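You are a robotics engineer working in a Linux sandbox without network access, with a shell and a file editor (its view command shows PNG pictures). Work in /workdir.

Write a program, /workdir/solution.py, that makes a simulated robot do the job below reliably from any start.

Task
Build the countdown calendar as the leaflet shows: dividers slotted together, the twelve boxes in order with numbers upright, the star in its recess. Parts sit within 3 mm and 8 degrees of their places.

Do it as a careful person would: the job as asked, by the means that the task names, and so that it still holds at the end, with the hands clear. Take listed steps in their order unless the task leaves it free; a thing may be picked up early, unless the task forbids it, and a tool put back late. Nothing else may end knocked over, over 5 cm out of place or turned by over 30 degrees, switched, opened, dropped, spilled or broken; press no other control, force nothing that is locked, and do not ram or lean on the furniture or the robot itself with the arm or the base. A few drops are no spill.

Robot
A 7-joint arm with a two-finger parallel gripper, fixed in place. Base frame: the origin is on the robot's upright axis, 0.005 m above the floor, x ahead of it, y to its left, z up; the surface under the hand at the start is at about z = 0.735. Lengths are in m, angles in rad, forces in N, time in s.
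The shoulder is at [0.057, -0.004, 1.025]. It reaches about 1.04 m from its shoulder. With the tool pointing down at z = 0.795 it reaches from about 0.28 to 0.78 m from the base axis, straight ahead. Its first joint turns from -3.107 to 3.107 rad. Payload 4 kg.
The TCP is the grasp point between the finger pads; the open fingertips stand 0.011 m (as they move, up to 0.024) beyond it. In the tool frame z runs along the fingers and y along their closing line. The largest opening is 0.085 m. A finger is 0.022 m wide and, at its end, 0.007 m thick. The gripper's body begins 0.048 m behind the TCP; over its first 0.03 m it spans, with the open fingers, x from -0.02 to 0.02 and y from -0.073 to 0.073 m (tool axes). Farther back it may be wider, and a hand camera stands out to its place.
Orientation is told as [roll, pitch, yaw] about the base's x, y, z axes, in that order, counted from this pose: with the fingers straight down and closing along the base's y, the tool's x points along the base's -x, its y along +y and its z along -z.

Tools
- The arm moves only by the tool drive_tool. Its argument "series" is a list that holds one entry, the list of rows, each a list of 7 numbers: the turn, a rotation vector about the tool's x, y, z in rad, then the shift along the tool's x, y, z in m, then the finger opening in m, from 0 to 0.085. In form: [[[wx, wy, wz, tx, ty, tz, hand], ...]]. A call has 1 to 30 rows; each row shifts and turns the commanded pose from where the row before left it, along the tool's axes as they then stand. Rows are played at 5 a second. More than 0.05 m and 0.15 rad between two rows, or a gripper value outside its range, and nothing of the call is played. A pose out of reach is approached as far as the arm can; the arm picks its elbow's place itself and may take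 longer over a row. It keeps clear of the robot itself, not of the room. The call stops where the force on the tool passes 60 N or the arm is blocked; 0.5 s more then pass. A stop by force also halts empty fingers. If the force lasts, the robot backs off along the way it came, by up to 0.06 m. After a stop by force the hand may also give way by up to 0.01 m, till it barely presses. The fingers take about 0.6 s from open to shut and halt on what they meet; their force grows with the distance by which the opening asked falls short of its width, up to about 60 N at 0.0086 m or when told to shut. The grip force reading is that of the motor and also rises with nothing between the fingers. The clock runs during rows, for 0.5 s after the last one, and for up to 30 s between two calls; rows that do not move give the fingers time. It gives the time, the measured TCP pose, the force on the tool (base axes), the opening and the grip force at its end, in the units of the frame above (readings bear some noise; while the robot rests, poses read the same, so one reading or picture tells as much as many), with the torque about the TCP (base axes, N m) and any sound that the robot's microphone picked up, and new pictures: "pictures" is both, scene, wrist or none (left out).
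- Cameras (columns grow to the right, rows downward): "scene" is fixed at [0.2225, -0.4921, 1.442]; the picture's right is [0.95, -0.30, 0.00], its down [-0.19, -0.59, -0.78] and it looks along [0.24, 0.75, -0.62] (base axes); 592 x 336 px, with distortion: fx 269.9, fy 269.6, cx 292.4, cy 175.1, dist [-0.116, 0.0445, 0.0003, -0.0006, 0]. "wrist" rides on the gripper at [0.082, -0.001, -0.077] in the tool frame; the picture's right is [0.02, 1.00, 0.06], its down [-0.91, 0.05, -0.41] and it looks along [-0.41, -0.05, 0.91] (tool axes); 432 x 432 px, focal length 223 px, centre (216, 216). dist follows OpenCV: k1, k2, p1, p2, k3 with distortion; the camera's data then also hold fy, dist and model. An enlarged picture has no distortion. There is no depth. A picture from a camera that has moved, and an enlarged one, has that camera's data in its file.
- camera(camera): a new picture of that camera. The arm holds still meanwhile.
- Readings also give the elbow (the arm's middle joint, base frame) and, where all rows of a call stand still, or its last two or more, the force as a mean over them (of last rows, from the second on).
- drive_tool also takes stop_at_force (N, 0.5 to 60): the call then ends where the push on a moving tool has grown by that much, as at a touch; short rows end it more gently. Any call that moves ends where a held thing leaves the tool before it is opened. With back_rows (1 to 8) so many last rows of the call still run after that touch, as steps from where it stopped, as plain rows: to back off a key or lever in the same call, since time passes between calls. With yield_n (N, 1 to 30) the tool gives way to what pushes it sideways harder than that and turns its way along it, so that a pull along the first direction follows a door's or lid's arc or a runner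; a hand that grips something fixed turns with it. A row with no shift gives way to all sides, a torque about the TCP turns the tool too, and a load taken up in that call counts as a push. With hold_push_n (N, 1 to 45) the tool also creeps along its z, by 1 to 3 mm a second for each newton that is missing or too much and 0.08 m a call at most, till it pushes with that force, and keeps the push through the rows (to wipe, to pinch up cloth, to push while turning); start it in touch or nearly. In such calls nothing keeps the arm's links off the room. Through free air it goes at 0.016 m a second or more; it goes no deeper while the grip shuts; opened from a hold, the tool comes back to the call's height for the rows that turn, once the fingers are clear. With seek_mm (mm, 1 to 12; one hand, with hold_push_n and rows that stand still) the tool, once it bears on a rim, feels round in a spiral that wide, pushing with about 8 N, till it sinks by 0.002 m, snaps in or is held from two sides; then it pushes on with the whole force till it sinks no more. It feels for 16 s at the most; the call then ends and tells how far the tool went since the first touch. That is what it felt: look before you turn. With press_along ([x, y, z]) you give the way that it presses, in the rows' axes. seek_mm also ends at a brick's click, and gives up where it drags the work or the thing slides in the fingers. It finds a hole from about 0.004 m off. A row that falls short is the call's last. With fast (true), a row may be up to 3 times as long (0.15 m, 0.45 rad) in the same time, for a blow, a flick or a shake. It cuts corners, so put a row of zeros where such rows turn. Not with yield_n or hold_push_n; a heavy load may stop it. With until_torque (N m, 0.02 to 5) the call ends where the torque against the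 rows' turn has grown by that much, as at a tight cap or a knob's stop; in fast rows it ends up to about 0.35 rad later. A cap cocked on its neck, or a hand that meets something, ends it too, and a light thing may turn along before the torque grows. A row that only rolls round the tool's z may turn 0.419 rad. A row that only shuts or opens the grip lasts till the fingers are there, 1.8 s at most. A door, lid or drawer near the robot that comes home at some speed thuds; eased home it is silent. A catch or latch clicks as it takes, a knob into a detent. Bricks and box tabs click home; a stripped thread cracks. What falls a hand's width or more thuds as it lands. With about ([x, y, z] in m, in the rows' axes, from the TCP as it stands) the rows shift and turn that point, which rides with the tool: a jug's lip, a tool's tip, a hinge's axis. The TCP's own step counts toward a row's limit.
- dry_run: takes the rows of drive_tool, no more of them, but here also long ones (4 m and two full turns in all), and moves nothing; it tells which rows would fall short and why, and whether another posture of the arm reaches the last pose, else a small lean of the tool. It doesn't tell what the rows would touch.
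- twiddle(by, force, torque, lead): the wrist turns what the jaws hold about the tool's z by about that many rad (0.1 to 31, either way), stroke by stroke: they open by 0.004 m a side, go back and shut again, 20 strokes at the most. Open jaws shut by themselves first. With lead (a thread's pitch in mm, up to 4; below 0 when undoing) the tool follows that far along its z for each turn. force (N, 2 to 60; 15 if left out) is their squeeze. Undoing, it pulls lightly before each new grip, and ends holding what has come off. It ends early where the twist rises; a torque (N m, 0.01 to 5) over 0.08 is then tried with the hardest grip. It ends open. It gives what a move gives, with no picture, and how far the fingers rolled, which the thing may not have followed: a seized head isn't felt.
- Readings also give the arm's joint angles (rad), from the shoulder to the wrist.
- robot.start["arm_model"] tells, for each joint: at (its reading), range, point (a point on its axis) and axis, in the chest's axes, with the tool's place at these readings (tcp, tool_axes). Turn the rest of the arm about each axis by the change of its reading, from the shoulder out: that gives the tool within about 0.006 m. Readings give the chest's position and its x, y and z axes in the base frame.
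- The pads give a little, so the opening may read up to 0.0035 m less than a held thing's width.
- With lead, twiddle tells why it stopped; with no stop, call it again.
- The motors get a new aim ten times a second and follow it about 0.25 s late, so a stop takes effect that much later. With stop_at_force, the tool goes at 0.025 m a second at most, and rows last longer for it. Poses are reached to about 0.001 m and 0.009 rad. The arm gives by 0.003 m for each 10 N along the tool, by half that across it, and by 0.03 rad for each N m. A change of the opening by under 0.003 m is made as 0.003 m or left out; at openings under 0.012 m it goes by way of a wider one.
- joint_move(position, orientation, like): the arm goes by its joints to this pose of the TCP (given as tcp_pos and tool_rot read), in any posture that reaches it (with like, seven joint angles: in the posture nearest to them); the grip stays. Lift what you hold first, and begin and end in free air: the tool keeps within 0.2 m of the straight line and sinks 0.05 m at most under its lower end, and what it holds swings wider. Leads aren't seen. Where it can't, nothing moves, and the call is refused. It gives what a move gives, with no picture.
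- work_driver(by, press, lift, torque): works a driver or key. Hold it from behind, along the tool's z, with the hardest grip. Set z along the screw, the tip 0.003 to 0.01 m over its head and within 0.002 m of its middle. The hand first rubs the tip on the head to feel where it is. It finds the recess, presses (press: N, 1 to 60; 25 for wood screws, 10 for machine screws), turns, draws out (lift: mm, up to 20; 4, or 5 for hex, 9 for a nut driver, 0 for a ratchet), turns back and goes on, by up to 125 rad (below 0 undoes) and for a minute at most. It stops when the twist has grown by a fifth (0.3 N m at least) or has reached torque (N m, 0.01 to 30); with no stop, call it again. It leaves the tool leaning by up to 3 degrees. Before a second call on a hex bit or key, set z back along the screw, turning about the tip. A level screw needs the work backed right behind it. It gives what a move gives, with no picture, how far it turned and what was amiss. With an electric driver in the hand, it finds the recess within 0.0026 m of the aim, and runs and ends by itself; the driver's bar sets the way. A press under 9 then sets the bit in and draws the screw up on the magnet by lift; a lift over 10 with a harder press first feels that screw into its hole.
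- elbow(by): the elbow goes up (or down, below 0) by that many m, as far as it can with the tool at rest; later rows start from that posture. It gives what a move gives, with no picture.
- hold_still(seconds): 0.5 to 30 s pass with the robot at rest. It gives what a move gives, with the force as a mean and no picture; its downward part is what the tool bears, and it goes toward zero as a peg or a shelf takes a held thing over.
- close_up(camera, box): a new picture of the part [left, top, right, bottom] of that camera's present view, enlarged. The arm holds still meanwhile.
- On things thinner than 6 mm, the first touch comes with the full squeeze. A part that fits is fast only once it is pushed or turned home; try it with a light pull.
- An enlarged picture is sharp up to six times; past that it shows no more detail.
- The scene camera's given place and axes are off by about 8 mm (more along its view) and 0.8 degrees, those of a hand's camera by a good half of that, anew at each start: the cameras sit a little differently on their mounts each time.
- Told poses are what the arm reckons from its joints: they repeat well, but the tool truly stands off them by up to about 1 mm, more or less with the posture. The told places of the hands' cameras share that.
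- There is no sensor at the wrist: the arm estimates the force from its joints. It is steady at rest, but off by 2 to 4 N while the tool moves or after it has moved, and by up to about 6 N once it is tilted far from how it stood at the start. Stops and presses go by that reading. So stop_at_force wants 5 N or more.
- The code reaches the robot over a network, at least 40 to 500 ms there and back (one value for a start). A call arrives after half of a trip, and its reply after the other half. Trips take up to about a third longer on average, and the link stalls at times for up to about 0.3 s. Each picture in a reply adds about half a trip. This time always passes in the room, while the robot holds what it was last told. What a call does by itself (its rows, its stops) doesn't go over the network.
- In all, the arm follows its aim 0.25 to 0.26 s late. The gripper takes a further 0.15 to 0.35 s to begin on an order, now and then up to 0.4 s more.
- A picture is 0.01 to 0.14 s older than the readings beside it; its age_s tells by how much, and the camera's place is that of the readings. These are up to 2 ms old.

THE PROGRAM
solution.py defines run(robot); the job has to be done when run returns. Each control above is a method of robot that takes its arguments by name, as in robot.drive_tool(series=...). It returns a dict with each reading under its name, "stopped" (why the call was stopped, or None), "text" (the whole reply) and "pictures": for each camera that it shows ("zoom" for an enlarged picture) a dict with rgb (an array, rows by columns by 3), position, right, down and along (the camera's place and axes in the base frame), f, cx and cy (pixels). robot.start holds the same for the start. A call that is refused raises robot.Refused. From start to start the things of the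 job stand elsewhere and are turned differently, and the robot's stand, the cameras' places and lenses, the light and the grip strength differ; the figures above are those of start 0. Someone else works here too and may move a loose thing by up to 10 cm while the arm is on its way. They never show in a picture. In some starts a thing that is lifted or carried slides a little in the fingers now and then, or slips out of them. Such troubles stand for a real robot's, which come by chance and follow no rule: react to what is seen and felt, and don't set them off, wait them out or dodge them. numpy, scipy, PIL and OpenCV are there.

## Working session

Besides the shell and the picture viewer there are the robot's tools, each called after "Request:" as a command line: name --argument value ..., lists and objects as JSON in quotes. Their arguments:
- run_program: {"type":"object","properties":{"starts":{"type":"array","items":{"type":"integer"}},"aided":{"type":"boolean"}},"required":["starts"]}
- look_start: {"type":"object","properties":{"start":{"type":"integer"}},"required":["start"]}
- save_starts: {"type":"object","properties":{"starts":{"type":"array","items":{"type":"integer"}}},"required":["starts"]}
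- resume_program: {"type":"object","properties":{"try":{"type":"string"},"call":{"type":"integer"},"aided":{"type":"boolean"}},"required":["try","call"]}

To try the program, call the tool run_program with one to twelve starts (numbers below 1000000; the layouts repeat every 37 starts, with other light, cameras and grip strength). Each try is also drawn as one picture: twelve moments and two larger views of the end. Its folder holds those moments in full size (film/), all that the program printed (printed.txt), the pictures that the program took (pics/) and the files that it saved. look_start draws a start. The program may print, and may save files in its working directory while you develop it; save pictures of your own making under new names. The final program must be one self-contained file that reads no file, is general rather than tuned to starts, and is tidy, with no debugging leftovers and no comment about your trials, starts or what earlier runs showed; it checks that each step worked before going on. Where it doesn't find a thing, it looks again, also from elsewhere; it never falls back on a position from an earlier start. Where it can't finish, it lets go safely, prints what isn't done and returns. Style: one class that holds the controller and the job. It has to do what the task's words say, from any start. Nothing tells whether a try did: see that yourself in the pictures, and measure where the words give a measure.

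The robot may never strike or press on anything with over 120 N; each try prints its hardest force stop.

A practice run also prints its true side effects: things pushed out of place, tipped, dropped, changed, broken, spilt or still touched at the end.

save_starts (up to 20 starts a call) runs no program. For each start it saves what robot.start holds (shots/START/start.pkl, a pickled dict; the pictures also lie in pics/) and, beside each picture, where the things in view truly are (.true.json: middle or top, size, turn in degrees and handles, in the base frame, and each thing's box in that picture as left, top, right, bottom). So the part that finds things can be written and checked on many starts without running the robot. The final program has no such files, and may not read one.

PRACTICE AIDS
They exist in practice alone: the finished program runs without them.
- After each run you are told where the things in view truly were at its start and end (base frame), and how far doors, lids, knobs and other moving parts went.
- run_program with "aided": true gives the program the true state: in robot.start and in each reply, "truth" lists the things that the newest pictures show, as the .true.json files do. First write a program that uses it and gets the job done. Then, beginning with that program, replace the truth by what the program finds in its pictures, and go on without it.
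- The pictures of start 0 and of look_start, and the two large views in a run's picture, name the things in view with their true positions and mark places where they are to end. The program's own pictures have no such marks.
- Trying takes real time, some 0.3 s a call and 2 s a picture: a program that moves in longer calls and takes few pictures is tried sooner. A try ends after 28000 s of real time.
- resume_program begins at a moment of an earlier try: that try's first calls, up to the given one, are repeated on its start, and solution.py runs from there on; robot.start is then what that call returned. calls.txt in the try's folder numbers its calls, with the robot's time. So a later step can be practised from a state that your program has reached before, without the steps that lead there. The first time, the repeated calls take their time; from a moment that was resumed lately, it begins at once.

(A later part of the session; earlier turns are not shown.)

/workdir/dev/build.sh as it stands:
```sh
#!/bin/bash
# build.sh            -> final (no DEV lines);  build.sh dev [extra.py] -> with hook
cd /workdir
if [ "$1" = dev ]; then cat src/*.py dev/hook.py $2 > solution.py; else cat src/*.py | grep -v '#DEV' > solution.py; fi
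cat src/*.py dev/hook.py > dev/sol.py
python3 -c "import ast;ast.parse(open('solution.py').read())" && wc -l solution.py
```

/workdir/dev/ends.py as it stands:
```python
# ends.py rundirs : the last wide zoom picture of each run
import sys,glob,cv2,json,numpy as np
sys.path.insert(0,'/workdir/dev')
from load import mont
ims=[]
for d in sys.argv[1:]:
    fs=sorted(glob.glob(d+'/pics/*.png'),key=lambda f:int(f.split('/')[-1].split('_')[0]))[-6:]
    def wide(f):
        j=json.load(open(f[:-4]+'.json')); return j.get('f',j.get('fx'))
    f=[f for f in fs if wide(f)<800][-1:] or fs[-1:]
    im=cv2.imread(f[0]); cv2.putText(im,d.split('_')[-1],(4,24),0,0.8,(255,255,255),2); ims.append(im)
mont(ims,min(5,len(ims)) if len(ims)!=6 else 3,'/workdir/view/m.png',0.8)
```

Request:
run_program --starts '[213,214,215,216,218,219,220,221]'

```text
start 213: the program ran to its end; ended at 540 s after 368 calls; force stops 0; side effects: none; picture: runs/042_start213/film.png
truly, at the start (base frame, m): long divider middle [0.177, 0.646, 0.763], turned 136.0 degrees; long divider middle [0.196, 0.675, 0.763], turned 144.0 degrees; short divider middle [0.486, 0.308, 0.763], turned 136.0 degrees; short divider middle [0.518, 0.34, 0.763], turned 136.0 degrees; short divider middle [0.558, 0.382, 0.763], turned 136.0 degrees; green countdown box middle [0.385, 0.336, 0.769], turned 158.0 degrees; white countdown box middle [0.08, 0.527, 0.769], turned 49.0 degrees; gold countdown box middle [0.454, 0.105, 0.769], turned 57.0 degrees; pink countdown box middle [0.14, 0.579, 0.769], turned -94.0 degrees; blue countdown box middle [0.435, 0.265, 0.769], turned -105.0 degrees; red countdown box middle [0.212, 0.375, 0.769], turned 138.0 degrees; teal countdown box middle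 [0.017, 0.505, 0.769], turned 69.0 degrees; cream countdown box middle [0.198, 0.551, 0.769], turned -11.0 degrees; yellow countdown box middle [0.344, 0.199, 0.769], turned -157.0 degrees; purple countdown box middle [0.065, 0.671, 0.769], turned -105.0 degrees; silver countdown box middle [0.246, 0.332, 0.769], turned -131.0 degrees
truly, at the end (base frame, m): long divider middle [0.318, 0.456, 0.767], turned 136.0 degrees; long divider middle [0.287, 0.425, 0.767], turned 136.0 degrees; short divider middle [0.271, 0.471, 0.767], turned -134.0 degrees; short divider middle [0.334, 0.41, 0.767], turned -134.0 degrees; short divider middle [0.302, 0.44, 0.767], turned -134.0 degrees; green countdown box middle [0.286, 0.517, 0.773], turned -44.0 degrees; white countdown box middle [0.317, 0.487, 0.773], turned -44.0 degrees; gold countdown box middle [0.349, 0.456, 0.773], turned -44.0 degrees; pink countdown box middle [0.38, 0.426, 0.773], turned -45.0 degrees; blue countdown box middle [0.256, 0.486, 0.773], turned -44.0 degrees; red countdown box middle [0.287, 0.455, 0.773], turned -44.0 degrees; teal countdown box middle [0.318, 0.425, 0.773], turned -45.0 degrees; cream countdown box middle [0.35, 0.395, 0.773], turned -44.0 degrees; yellow countdown box middle [0.225, 0.455, 0.773], turned -45.0 degrees; purple countdown box middle [0.256, 0.425, 0.773], turned -45.0 degrees; silver countdown box middle [0.287, 0.394, 0.773], turned -45.0 degrees

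start 214: the program ran to its end; ended at 557 s after 380 calls; force stops 0; side effects: none; picture: runs/042_start214/film.png
truly, at the start (base frame, m): long divider middle [0.481, 0.475, 0.769], turned 121.0 degrees; long divider middle [0.526, 0.501, 0.769], turned 121.0 degrees; short divider middle [0.682, 0.087, 0.769], turned 121.0 degrees; short divider middle [0.707, 0.106, 0.769], turned 118.0 degrees; short divider middle [0.756, 0.13, 0.769], turned 121.0 degrees; green countdown box middle [0.378, 0.45, 0.775], turned -63.0 degrees; white countdown box middle [0.6, 0.132, 0.775], turned 82.0 degrees; gold countdown box middle [0.415, 0.326, 0.775], turned -59.0 degrees; pink countdown box middle [0.47, 0.399, 0.775], turned 44.0 degrees; blue countdown box middle [0.562, 0.083, 0.775], turned 136.0 degrees; red countdown box middle [0.819, 0.038, 0.775], turned 179.0 degrees; teal countdown box middle [0.38, 0.547, 0.775], turned 59.0 degrees; cream countdown box middle [0.76, -0.063, 0.772], turned -129.0 degrees; yellow countdown box middle [0.397, 0.259, 0.775], turned 108.0 degrees; purple countdown box middle [0.476, 0.166, 0.775], turned 103.0 degrees; silver countdown box middle [0.509, 0.055, 0.775], turned -19.0 degrees
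truly, at the end (base frame, m): long divider middle [0.564, 0.265, 0.773], turned 121.0 degrees; long divider middle [0.528, 0.243, 0.773], turned 121.0 degrees; short divider middle [0.524, 0.29, 0.773], turned -149.0 degrees; short divider middle [0.567, 0.218, 0.773], turned -149.0 degrees; short divider middle [0.546, 0.254, 0.773], turned -149.0 degrees; green countdown box middle [0.55, 0.329, 0.779], turned -59.0 degrees; white countdown box middle [0.571, 0.293, 0.779], turned -59.0 degrees; gold countdown box middle [0.592, 0.258, 0.779], turned -59.0 degrees; pink countdown box middle [0.614, 0.222, 0.779], turned -59.0 degrees; blue countdown box middle [0.513, 0.308, 0.779], turned -59.0 degrees; red countdown box middle [0.535, 0.272, 0.779], turned -59.0 degrees; teal countdown box middle [0.557, 0.237, 0.779], turned -59.0 degrees; cream countdown box middle [0.578, 0.201, 0.779], turned -59.0 degrees; yellow countdown box middle [0.479, 0.286, 0.779], turned -59.0 degrees; purple countdown box middle [0.499, 0.25, 0.779], turned -59.0 degrees; silver countdown box middle [0.521, 0.215, 0.779], turned -60.0 degrees

start 215: the program ran to its end; ended at 756 s after 413 calls; force stops 0; side effects: none; picture: runs/042_start215/film.png
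truly, at the start (base frame, m): long divider middle [0.268, 0.608, 0.76], turned 131.0 degrees; long divider middle [0.3, 0.622, 0.76], turned 131.0 degrees; short divider middle [0.532, 0.235, 0.76], turned 121.0 degrees; short divider middle [0.574, 0.262, 0.76], turned 131.0 degrees; short divider middle [0.597, 0.291, 0.76], turned 129.0 degrees; green countdown box middle [0.258, 0.479, 0.766], turned -39.0 degrees; white countdown box middle [0.45, 0.131, 0.766], turned -130.0 degrees; gold countdown box middle [0.067, 0.595, 0.766], turned 174.0 degrees; pink countdown box middle [0.382, 0.243, 0.766], turned -18.0 degrees; blue countdown box middle [0.168, 0.428, 0.766], turned 24.0 degrees; red countdown box middle [0.227, 0.563, 0.766], turned 101.0 degrees; teal countdown box middle [0.442, 0.276, 0.766], turned 122.0 degrees; cream countdown box middle [0.263, 0.329, 0.766], turned -70.0 degrees; yellow countdown box middle [0.491, 0.059, 0.766], turned 11.0 degrees; purple countdown box middle [0.144, 0.673, 0.766], turned -93.0 degrees; silver countdown box middle [0.328, 0.268, 0.766], turned -54.0 degrees
truly, at the end (base frame, m): long divider middle [0.391, 0.41, 0.764], turned 131.0 degrees; long divider middle [0.359, 0.382, 0.764], turned 131.0 degrees; short divider middle [0.347, 0.429, 0.764], turned -139.0 degrees; short divider middle [0.375, 0.396, 0.764], turned -139.0 degrees; short divider middle [0.403, 0.364, 0.764], turned -139.0 degrees; green countdown box middle [0.366, 0.473, 0.769], turned -49.0 degrees; white countdown box middle [0.393, 0.441, 0.769], turned -49.0 degrees; gold countdown box middle [0.421, 0.408, 0.769], turned -49.0 degrees; pink countdown box middle [0.45, 0.376, 0.769], turned -49.0 degrees; blue countdown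 box middle [0.333, 0.445, 0.769], turned -48.0 degrees; red countdown box middle [0.361, 0.412, 0.769], turned -49.0 degrees; teal countdown box middle [0.388, 0.38, 0.769], turned -49.0 degrees; cream countdown box middle [0.417, 0.347, 0.769], turned -49.0 degrees; yellow countdown box middle [0.301, 0.417, 0.769], turned -50.0 degrees; purple countdown box middle [0.328, 0.385, 0.769], turned -49.0 degrees; silver countdown box middle [0.356, 0.352, 0.769], turned -49.0 degrees
111 short divider: it slipped out of the fingers
267 box 6: it slipped out of the fingers

start 216: the program ran to its end; ended at 558 s after 355 calls; force stops 0; side effects: none; picture: runs/042_start216/film.png
truly, at the start (base frame, m): long divider middle [0.296, 0.588, 0.75], turned 132.0 degrees; long divider middle [0.317, 0.616, 0.75], turned 131.0 degrees; short divider middle [0.546, 0.241, 0.75], turned 131.0 degrees; short divider middle [0.565, 0.258, 0.75], turned 136.0 degrees; short divider middle [0.611, 0.314, 0.75], turned 130.0 degrees; green countdown box middle [0.313, 0.294, 0.755], turned -105.0 degrees; white countdown box middle [0.043, 0.601, 0.75], turned 3.0 degrees; gold countdown box middle [0.447, 0.14, 0.755], turned -49.0 degrees; pink countdown box middle [0.242, 0.515, 0.755], turned -4.0 degrees; blue countdown box middle [0.505, 0.019, 0.755], turned 75.0 degrees; red countdown box middle [0.391, 0.155, 0.755], turned -18.0 degrees; teal countdown box middle [0.244, 0.324, 0.755], turned -172.0 degrees; cream countdown box middle [0.507, 0.195, 0.755], turned -114.0 degrees; yellow countdown box middle [0.405, 0.577, 0.754], turned -33.0 degrees; purple countdown box middle [0.352, 0.217, 0.755], turned 70.0 degrees; silver countdown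 box middle [0.201, 0.662, 0.755], turned -148.0 degrees
truly, at the end (base frame, m): long divider middle [0.397, 0.392, 0.753], turned 131.0 degrees; long divider middle [0.366, 0.365, 0.753], turned 131.0 degrees; short divider middle [0.354, 0.41, 0.753], turned -139.0 degrees; short divider middle [0.409, 0.347, 0.753], turned -139.0 degrees; short divider middle [0.381, 0.378, 0.753], turned -139.0 degrees; green countdown box middle [0.372, 0.452, 0.759], turned -49.0 degrees; white countdown box middle [0.399, 0.421, 0.759], turned -49.0 degrees; gold countdown box middle [0.426, 0.39, 0.759], turned -49.0 degrees; pink countdown box middle [0.453, 0.359, 0.759], turned -49.0 degrees; blue countdown box middle [0.34, 0.425, 0.759], turned -49.0 degrees; red countdown box middle [0.367, 0.394, 0.759], turned -50.0 degrees; teal countdown box middle [0.395, 0.362, 0.759], turned -49.0 degrees; cream countdown box middle [0.422, 0.332, 0.759], turned -49.0 degrees; yellow countdown box middle [0.309, 0.398, 0.759], turned -49.0 degrees; purple countdown box middle [0.336, 0.366, 0.759], turned -48.0 degrees; silver countdown box middle [0.364, 0.336, 0.759], turned -49.0 degrees

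start 218: the program ran to its end; ended at 554 s after 366 calls; force stops 0; side effects: none; picture: runs/042_start218/film.png
truly, at the start (base frame, m): long divider middle [0.443, 0.541, 0.76], turned 121.0 degrees; long divider middle [0.48, 0.546, 0.76], turned 123.0 degrees; short divider middle [0.652, 0.114, 0.76], turned 125.0 degrees; short divider middle [0.694, 0.159, 0.76], turned 121.0 degrees; short divider middle [0.717, 0.168, 0.76], turned 127.0 degrees; green countdown box middle [0.359, 0.308, 0.766], turned -102.0 degrees; white countdown box middle [0.809, 0.068, 0.766], turned 19.0 degrees; gold countdown box middle [0.302, 0.444, 0.766], turned 49.0 degrees; pink countdown box middle [0.429, 0.163, 0.766], turned -124.0 degrees; blue countdown box middle [0.519, 0.045, 0.766], turned 118.0 degrees; red countdown box middle [0.489, 0.103, 0.766], turned 149.0 degrees; teal countdown box middle [0.424, 0.418, 0.766], turned 171.0 degrees; cream countdown box middle [0.299, 0.604, 0.766], turned -39.0 degrees; yellow countdown box middle [0.378, 0.456, 0.766], turned 44.0 degrees; purple countdown box middle [0.394, 0.536, 0.766], turned 63.0 degrees; silver countdown box middle [0.58, 0.102, 0.766], turned 33.0 degrees
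truly, at the end (base frame, m): long divider middle [0.531, 0.322, 0.764], turned 121.0 degrees; long divider middle [0.494, 0.3, 0.764], turned 121.0 degrees; short divider middle [0.489, 0.348, 0.764], turned -149.0 degrees; short divider middle [0.534, 0.273, 0.764], turned -149.0 degrees; short divider middle [0.512, 0.31, 0.764], turned -149.0 degrees; green countdown box middle [0.516, 0.389, 0.77], turned -59.0 degrees; white countdown box middle [0.539, 0.351, 0.77], turned -60.0 degrees; gold countdown box middle [0.561, 0.315, 0.77], turned -59.0 degrees; pink countdown box middle [0.583, 0.278, 0.77], turned -59.0 degrees; blue countdown box middle [0.479, 0.367, 0.77], turned -59.0 degrees; red countdown box middle [0.501, 0.329, 0.77], turned -60.0 degrees; teal countdown box middle [0.523, 0.292, 0.77], turned -59.0 degrees; cream countdown box middle [0.546, 0.255, 0.77], turned -59.0 degrees; yellow countdown box middle [0.442, 0.344, 0.77], turned -59.0 degrees; purple countdown box middle [0.464, 0.306, 0.77], turned -59.0 degrees; silver countdown box middle [0.486, 0.269, 0.77], turned -59.0 degrees

start 219: the program ran to its end; ended at 551 s after 358 calls; force stops 0; side effects: none; picture: runs/042_start219/film.png
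truly, at the start (base frame, m): long divider middle [0.345, 0.487, 0.759], turned 127.0 degrees; long divider middle [0.381, 0.501, 0.759], turned 130.0 degrees; short divider middle [0.589, 0.099, 0.759], turned 143.0 degrees; short divider middle [0.618, 0.127, 0.759], turned 133.0 degrees; short divider middle [0.641, 0.18, 0.759], turned 120.0 degrees; green countdown box middle [0.263, 0.318, 0.765], turned 142.0 degrees; white countdown box middle [0.501, 0.025, 0.765], turned -31.0 degrees; gold countdown box middle [0.374, 0.176, 0.765], turned 179.0 degrees; pink countdown box middle [0.458, 0.129, 0.765], turned -140.0 degrees; blue countdown box middle [0.54, 0.073, 0.765], turned -129.0 degrees; red countdown box middle [0.229, 0.49, 0.765], turned 86.0 degrees; teal countdown box middle [0.312, 0.224, 0.765], turned 89.0 degrees; cream countdown box middle [0.347, 0.404, 0.765], turned -112.0 degrees; yellow countdown box middle [0.621, 0.027, 0.765], turned 94.0 degrees; purple countdown box middle [0.181, 0.402, 0.765], turned -87.0 degrees; silver countdown box middle [0.427, 0.518, 0.765], turned 111.0 degrees
truly, at the end (base frame, m): long divider middle [0.454, 0.285, 0.763], turned 127.0 degrees; long divider middle [0.42, 0.26, 0.763], turned 127.0 degrees; short divider middle [0.411, 0.306, 0.763], turned -143.0 degrees; short divider middle [0.462, 0.239, 0.763], turned -143.0 degrees; short divider middle [0.437, 0.272, 0.763], turned -143.0 degrees; green countdown box middle [0.432, 0.348, 0.768], turned -52.0 degrees; white countdown box middle [0.457, 0.314, 0.768], turned -53.0 degrees; gold countdown box middle [0.483, 0.281, 0.768], turned -53.0 degrees; pink countdown box middle [0.509, 0.247, 0.768], turned -52.0 degrees; blue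 countdown box middle [0.399, 0.323, 0.768], turned -52.0 degrees; red countdown box middle [0.424, 0.289, 0.768], turned -53.0 degrees; teal countdown box middle [0.45, 0.256, 0.768], turned -52.0 degrees; cream countdown box middle [0.475, 0.222, 0.768], turned -52.0 degrees; yellow countdown box middle [0.365, 0.298, 0.768], turned -52.0 degrees; purple countdown box middle [0.391, 0.263, 0.768], turned -52.0 degrees; silver countdown box middle [0.415, 0.229, 0.768], turned -53.0 degrees

start 220: the program ran to its end; ended at 648 s after 418 calls; force stops 0; side effects: none; picture: runs/042_start220/film.png
truly, at the start (base frame, m): long divider middle [0.34, 0.578, 0.75], turned 133.0 degrees; long divider middle [0.379, 0.613, 0.75], turned 133.0 degrees; short divider middle [0.596, 0.24, 0.75], turned 134.0 degrees; short divider middle [0.651, 0.272, 0.75], turned 133.0 degrees; short divider middle [0.682, 0.3, 0.75], turned 133.0 degrees; green countdown box middle [0.567, 0.034, 0.756], turned 84.0 degrees; white countdown box middle [0.169, 0.588, 0.756], turned -61.0 degrees; gold countdown box middle [0.229, 0.418, 0.756], turned 114.0 degrees; pink countdown box middle [0.549, 0.225, 0.756], turned -176.0 degrees; blue countdown box middle [0.439, 0.616, 0.753], turned -142.0 degrees; red countdown box middle [0.528, 0.169, 0.756], turned -120.0 degrees; teal countdown box middle [0.147, 0.444, 0.753], turned -92.0 degrees; cream countdown box middle [0.37, 0.264, 0.756], turned -63.0 degrees; yellow countdown box middle [0.691, 0.179, 0.756], turned -123.0 degrees; purple countdown box middle [0.674, 0.367, 0.753], turned 136.0 degrees; silver countdown box middle [0.288, 0.44, 0.756], turned -172.0 degrees
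truly, at the end (base frame, m): long divider middle [0.465, 0.39, 0.754], turned 133.0 degrees; long divider middle [0.434, 0.362, 0.754], turned 133.0 degrees; short divider middle [0.421, 0.407, 0.754], turned -137.0 degrees; short divider middle [0.478, 0.346, 0.754], turned -137.0 degrees; short divider middle [0.45, 0.376, 0.754], turned -137.0 degrees; green countdown box middle [0.437, 0.45, 0.759], turned -47.0 degrees; white countdown box middle [0.466, 0.419, 0.759], turned -47.0 degrees; gold countdown box middle [0.494, 0.389, 0.759], turned -47.0 degrees; pink countdown box middle [0.523, 0.358, 0.759], turned -47.0 degrees; blue countdown box middle [0.406, 0.422, 0.759], turned -47.0 degrees; red countdown box middle [0.435, 0.391, 0.759], turned -47.0 degrees; teal countdown box middle [0.463, 0.361, 0.759], turned -47.0 degrees; cream countdown box middle [0.492, 0.33, 0.759], turned -47.0 degrees; yellow countdown box middle [0.377, 0.394, 0.759], turned -47.0 degrees; purple countdown box middle [0.405, 0.363, 0.759], turned -47.0 degrees; silver countdown box middle [0.433, 0.332, 0.759], turned -47.0 degrees
211 box 4: it slipped out of the fingers
269 box 6: it slipped out of the fingers

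start 221: the program ran to its end; ended at 548 s after 358 calls; force stops 0; side effects: none; picture: runs/042_start221/film.png
truly, at the start (base frame, m): long divider middle [0.247, 0.602, 0.757], turned 132.0 degrees; long divider middle [0.301, 0.645, 0.757], turned 125.0 degrees; short divider middle [0.522, 0.264, 0.757], turned 132.0 degrees; short divider middle [0.554, 0.293, 0.757], turned 132.0 degrees; short divider middle [0.585, 0.322, 0.757], turned 132.0 degrees; green countdown box middle [0.244, 0.341, 0.762], turned -32.0 degrees; white countdown box middle [0.343, 0.258, 0.762], turned -41.0 degrees; gold countdown box middle [0.254, 0.531, 0.762], turned -76.0 degrees; pink countdown box middle [0.224, 0.46, 0.762], turned -171.0 degrees; blue countdown box middle [0.393, 0.215, 0.762], turned -107.0 degrees; red countdown box middle [0.452, 0.184, 0.762], turned -135.0 degrees; teal countdown box middle [0.111, 0.645, 0.762], turned 96.0 degrees; cream countdown box middle [0.518, 0.026, 0.757], turned -165.0 degrees; yellow countdown box middle [0.151, 0.429, 0.762], turned -55.0 degrees; purple countdown box middle [0.095, 0.565, 0.762], turned 146.0 degrees; silver countdown box middle [0.466, 0.261, 0.762], turned -82.0 degrees
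truly, at the end (base frame, m): long divider middle [0.371, 0.414, 0.76], turned 132.0 degrees; long divider middle [0.34, 0.386, 0.76], turned 132.0 degrees; short divider middle [0.327, 0.43, 0.76], turned -138.0 degrees; short divider middle [0.383, 0.369, 0.76], turned -138.0 degrees; short divider middle [0.355, 0.399, 0.76], turned -138.0 degrees; green countdown box middle [0.345, 0.473, 0.766], turned -48.0 degrees; white countdown box middle [0.372, 0.443, 0.766], turned -47.0 degrees; gold countdown box middle [0.4, 0.412, 0.766], turned -48.0 degrees; pink countdown box middle [0.428, 0.381, 0.766], turned -47.0 degrees; blue countdown box middle [0.314, 0.446, 0.766], turned -48.0 degrees; red countdown box middle [0.342, 0.415, 0.766], turned -48.0 degrees; teal countdown box middle [0.37, 0.385, 0.766], turned -48.0 degrees; cream countdown box middle [0.397, 0.354, 0.766], turned -47.0 degrees; yellow countdown box middle [0.282, 0.418, 0.766], turned -47.0 degrees; purple countdown box middle [0.311, 0.387, 0.766], turned -48.0 degrees; silver countdown box middle [0.339, 0.356, 0.766], turned -48.0 degrees
```

```bash
cd /workdir && python3 dev/ends.py runs/042_* && for d in runs/042_*; do echo "${d#runs/} $(grep -a 'look star' $d/log.txt | tail -1 | sed 's/array(//g; s/  */ /g' | cut -c1-140) | $(grep -ac 'SHORT\|LATE\|UNWOUND' $d/log.txt)"; done; dev/build.sh; cp solution.py /tmp/final_a.py; md5sum solution.py
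```

```text
042_start213 [366] look star (0, 0.92, [-0.7, -0.4, -1.2, 0.6, 1.3, -0.7]), [ 0.2, 99.4, 11.8, -0.3, 1.4, 71.3])) | 0
042_start214 [378] look star (0, 1.0, [ 0.1, 0.3, -0.3, -0.4, 0.3, -0.3]), [-0.2, 96.1, 12.1, -0.5, 0.1, 71.7])) | 0
042_start215 [409] look star (0, 0.92, [ 0.5, 0.2, -1. , 0.6, 0.2, -0.2]), [-0.1, 98.5, 11.6, 0.4, 0.5, 71.8])) | 0
042_start216 [353] look star (0, 0.92, [ 0.1, -0.3, -1.2, 0.2, 0.6, -1.6]), [ 0.3, 94.3, 10.9, -0.2, 0.7, 70.4])) | 0
042_start218 [364] look star (0, 0.96, [ 1.5, 0.6, -0.7, 0.2, 0.7, 0.2]), [ 1.5, 100. , 12.2, 0.2, 0.7, 0.2])) | 0
042_start219 [356] look star (0, 1.0, [ 0.5, -0.4, -0.5, -0.2, 0.2, 0.1]), [ 0.5, 97.2, 12. , -0.3, 0.1, 72.1])) | 1
042_start220 [416] look star (0, 1.0, [-0.5, -0.3, -0.9, -0.3, -0.6, 0.6]), [ 0.1, 94.6, 11.4, 0.1, -0.7, 72.6])) | 0
042_start221 [356] look star (0, 1.0, [ 0.3, -0. , -0.9, 0. , 0.2, 0.2]), [ 0.2, 95.2, 11.3, -0.1, 0.2, 72.2])) | 0
1651 solution.py
b24f9540b656f2bf62ffbec8a3a9ea35  solution.py
```

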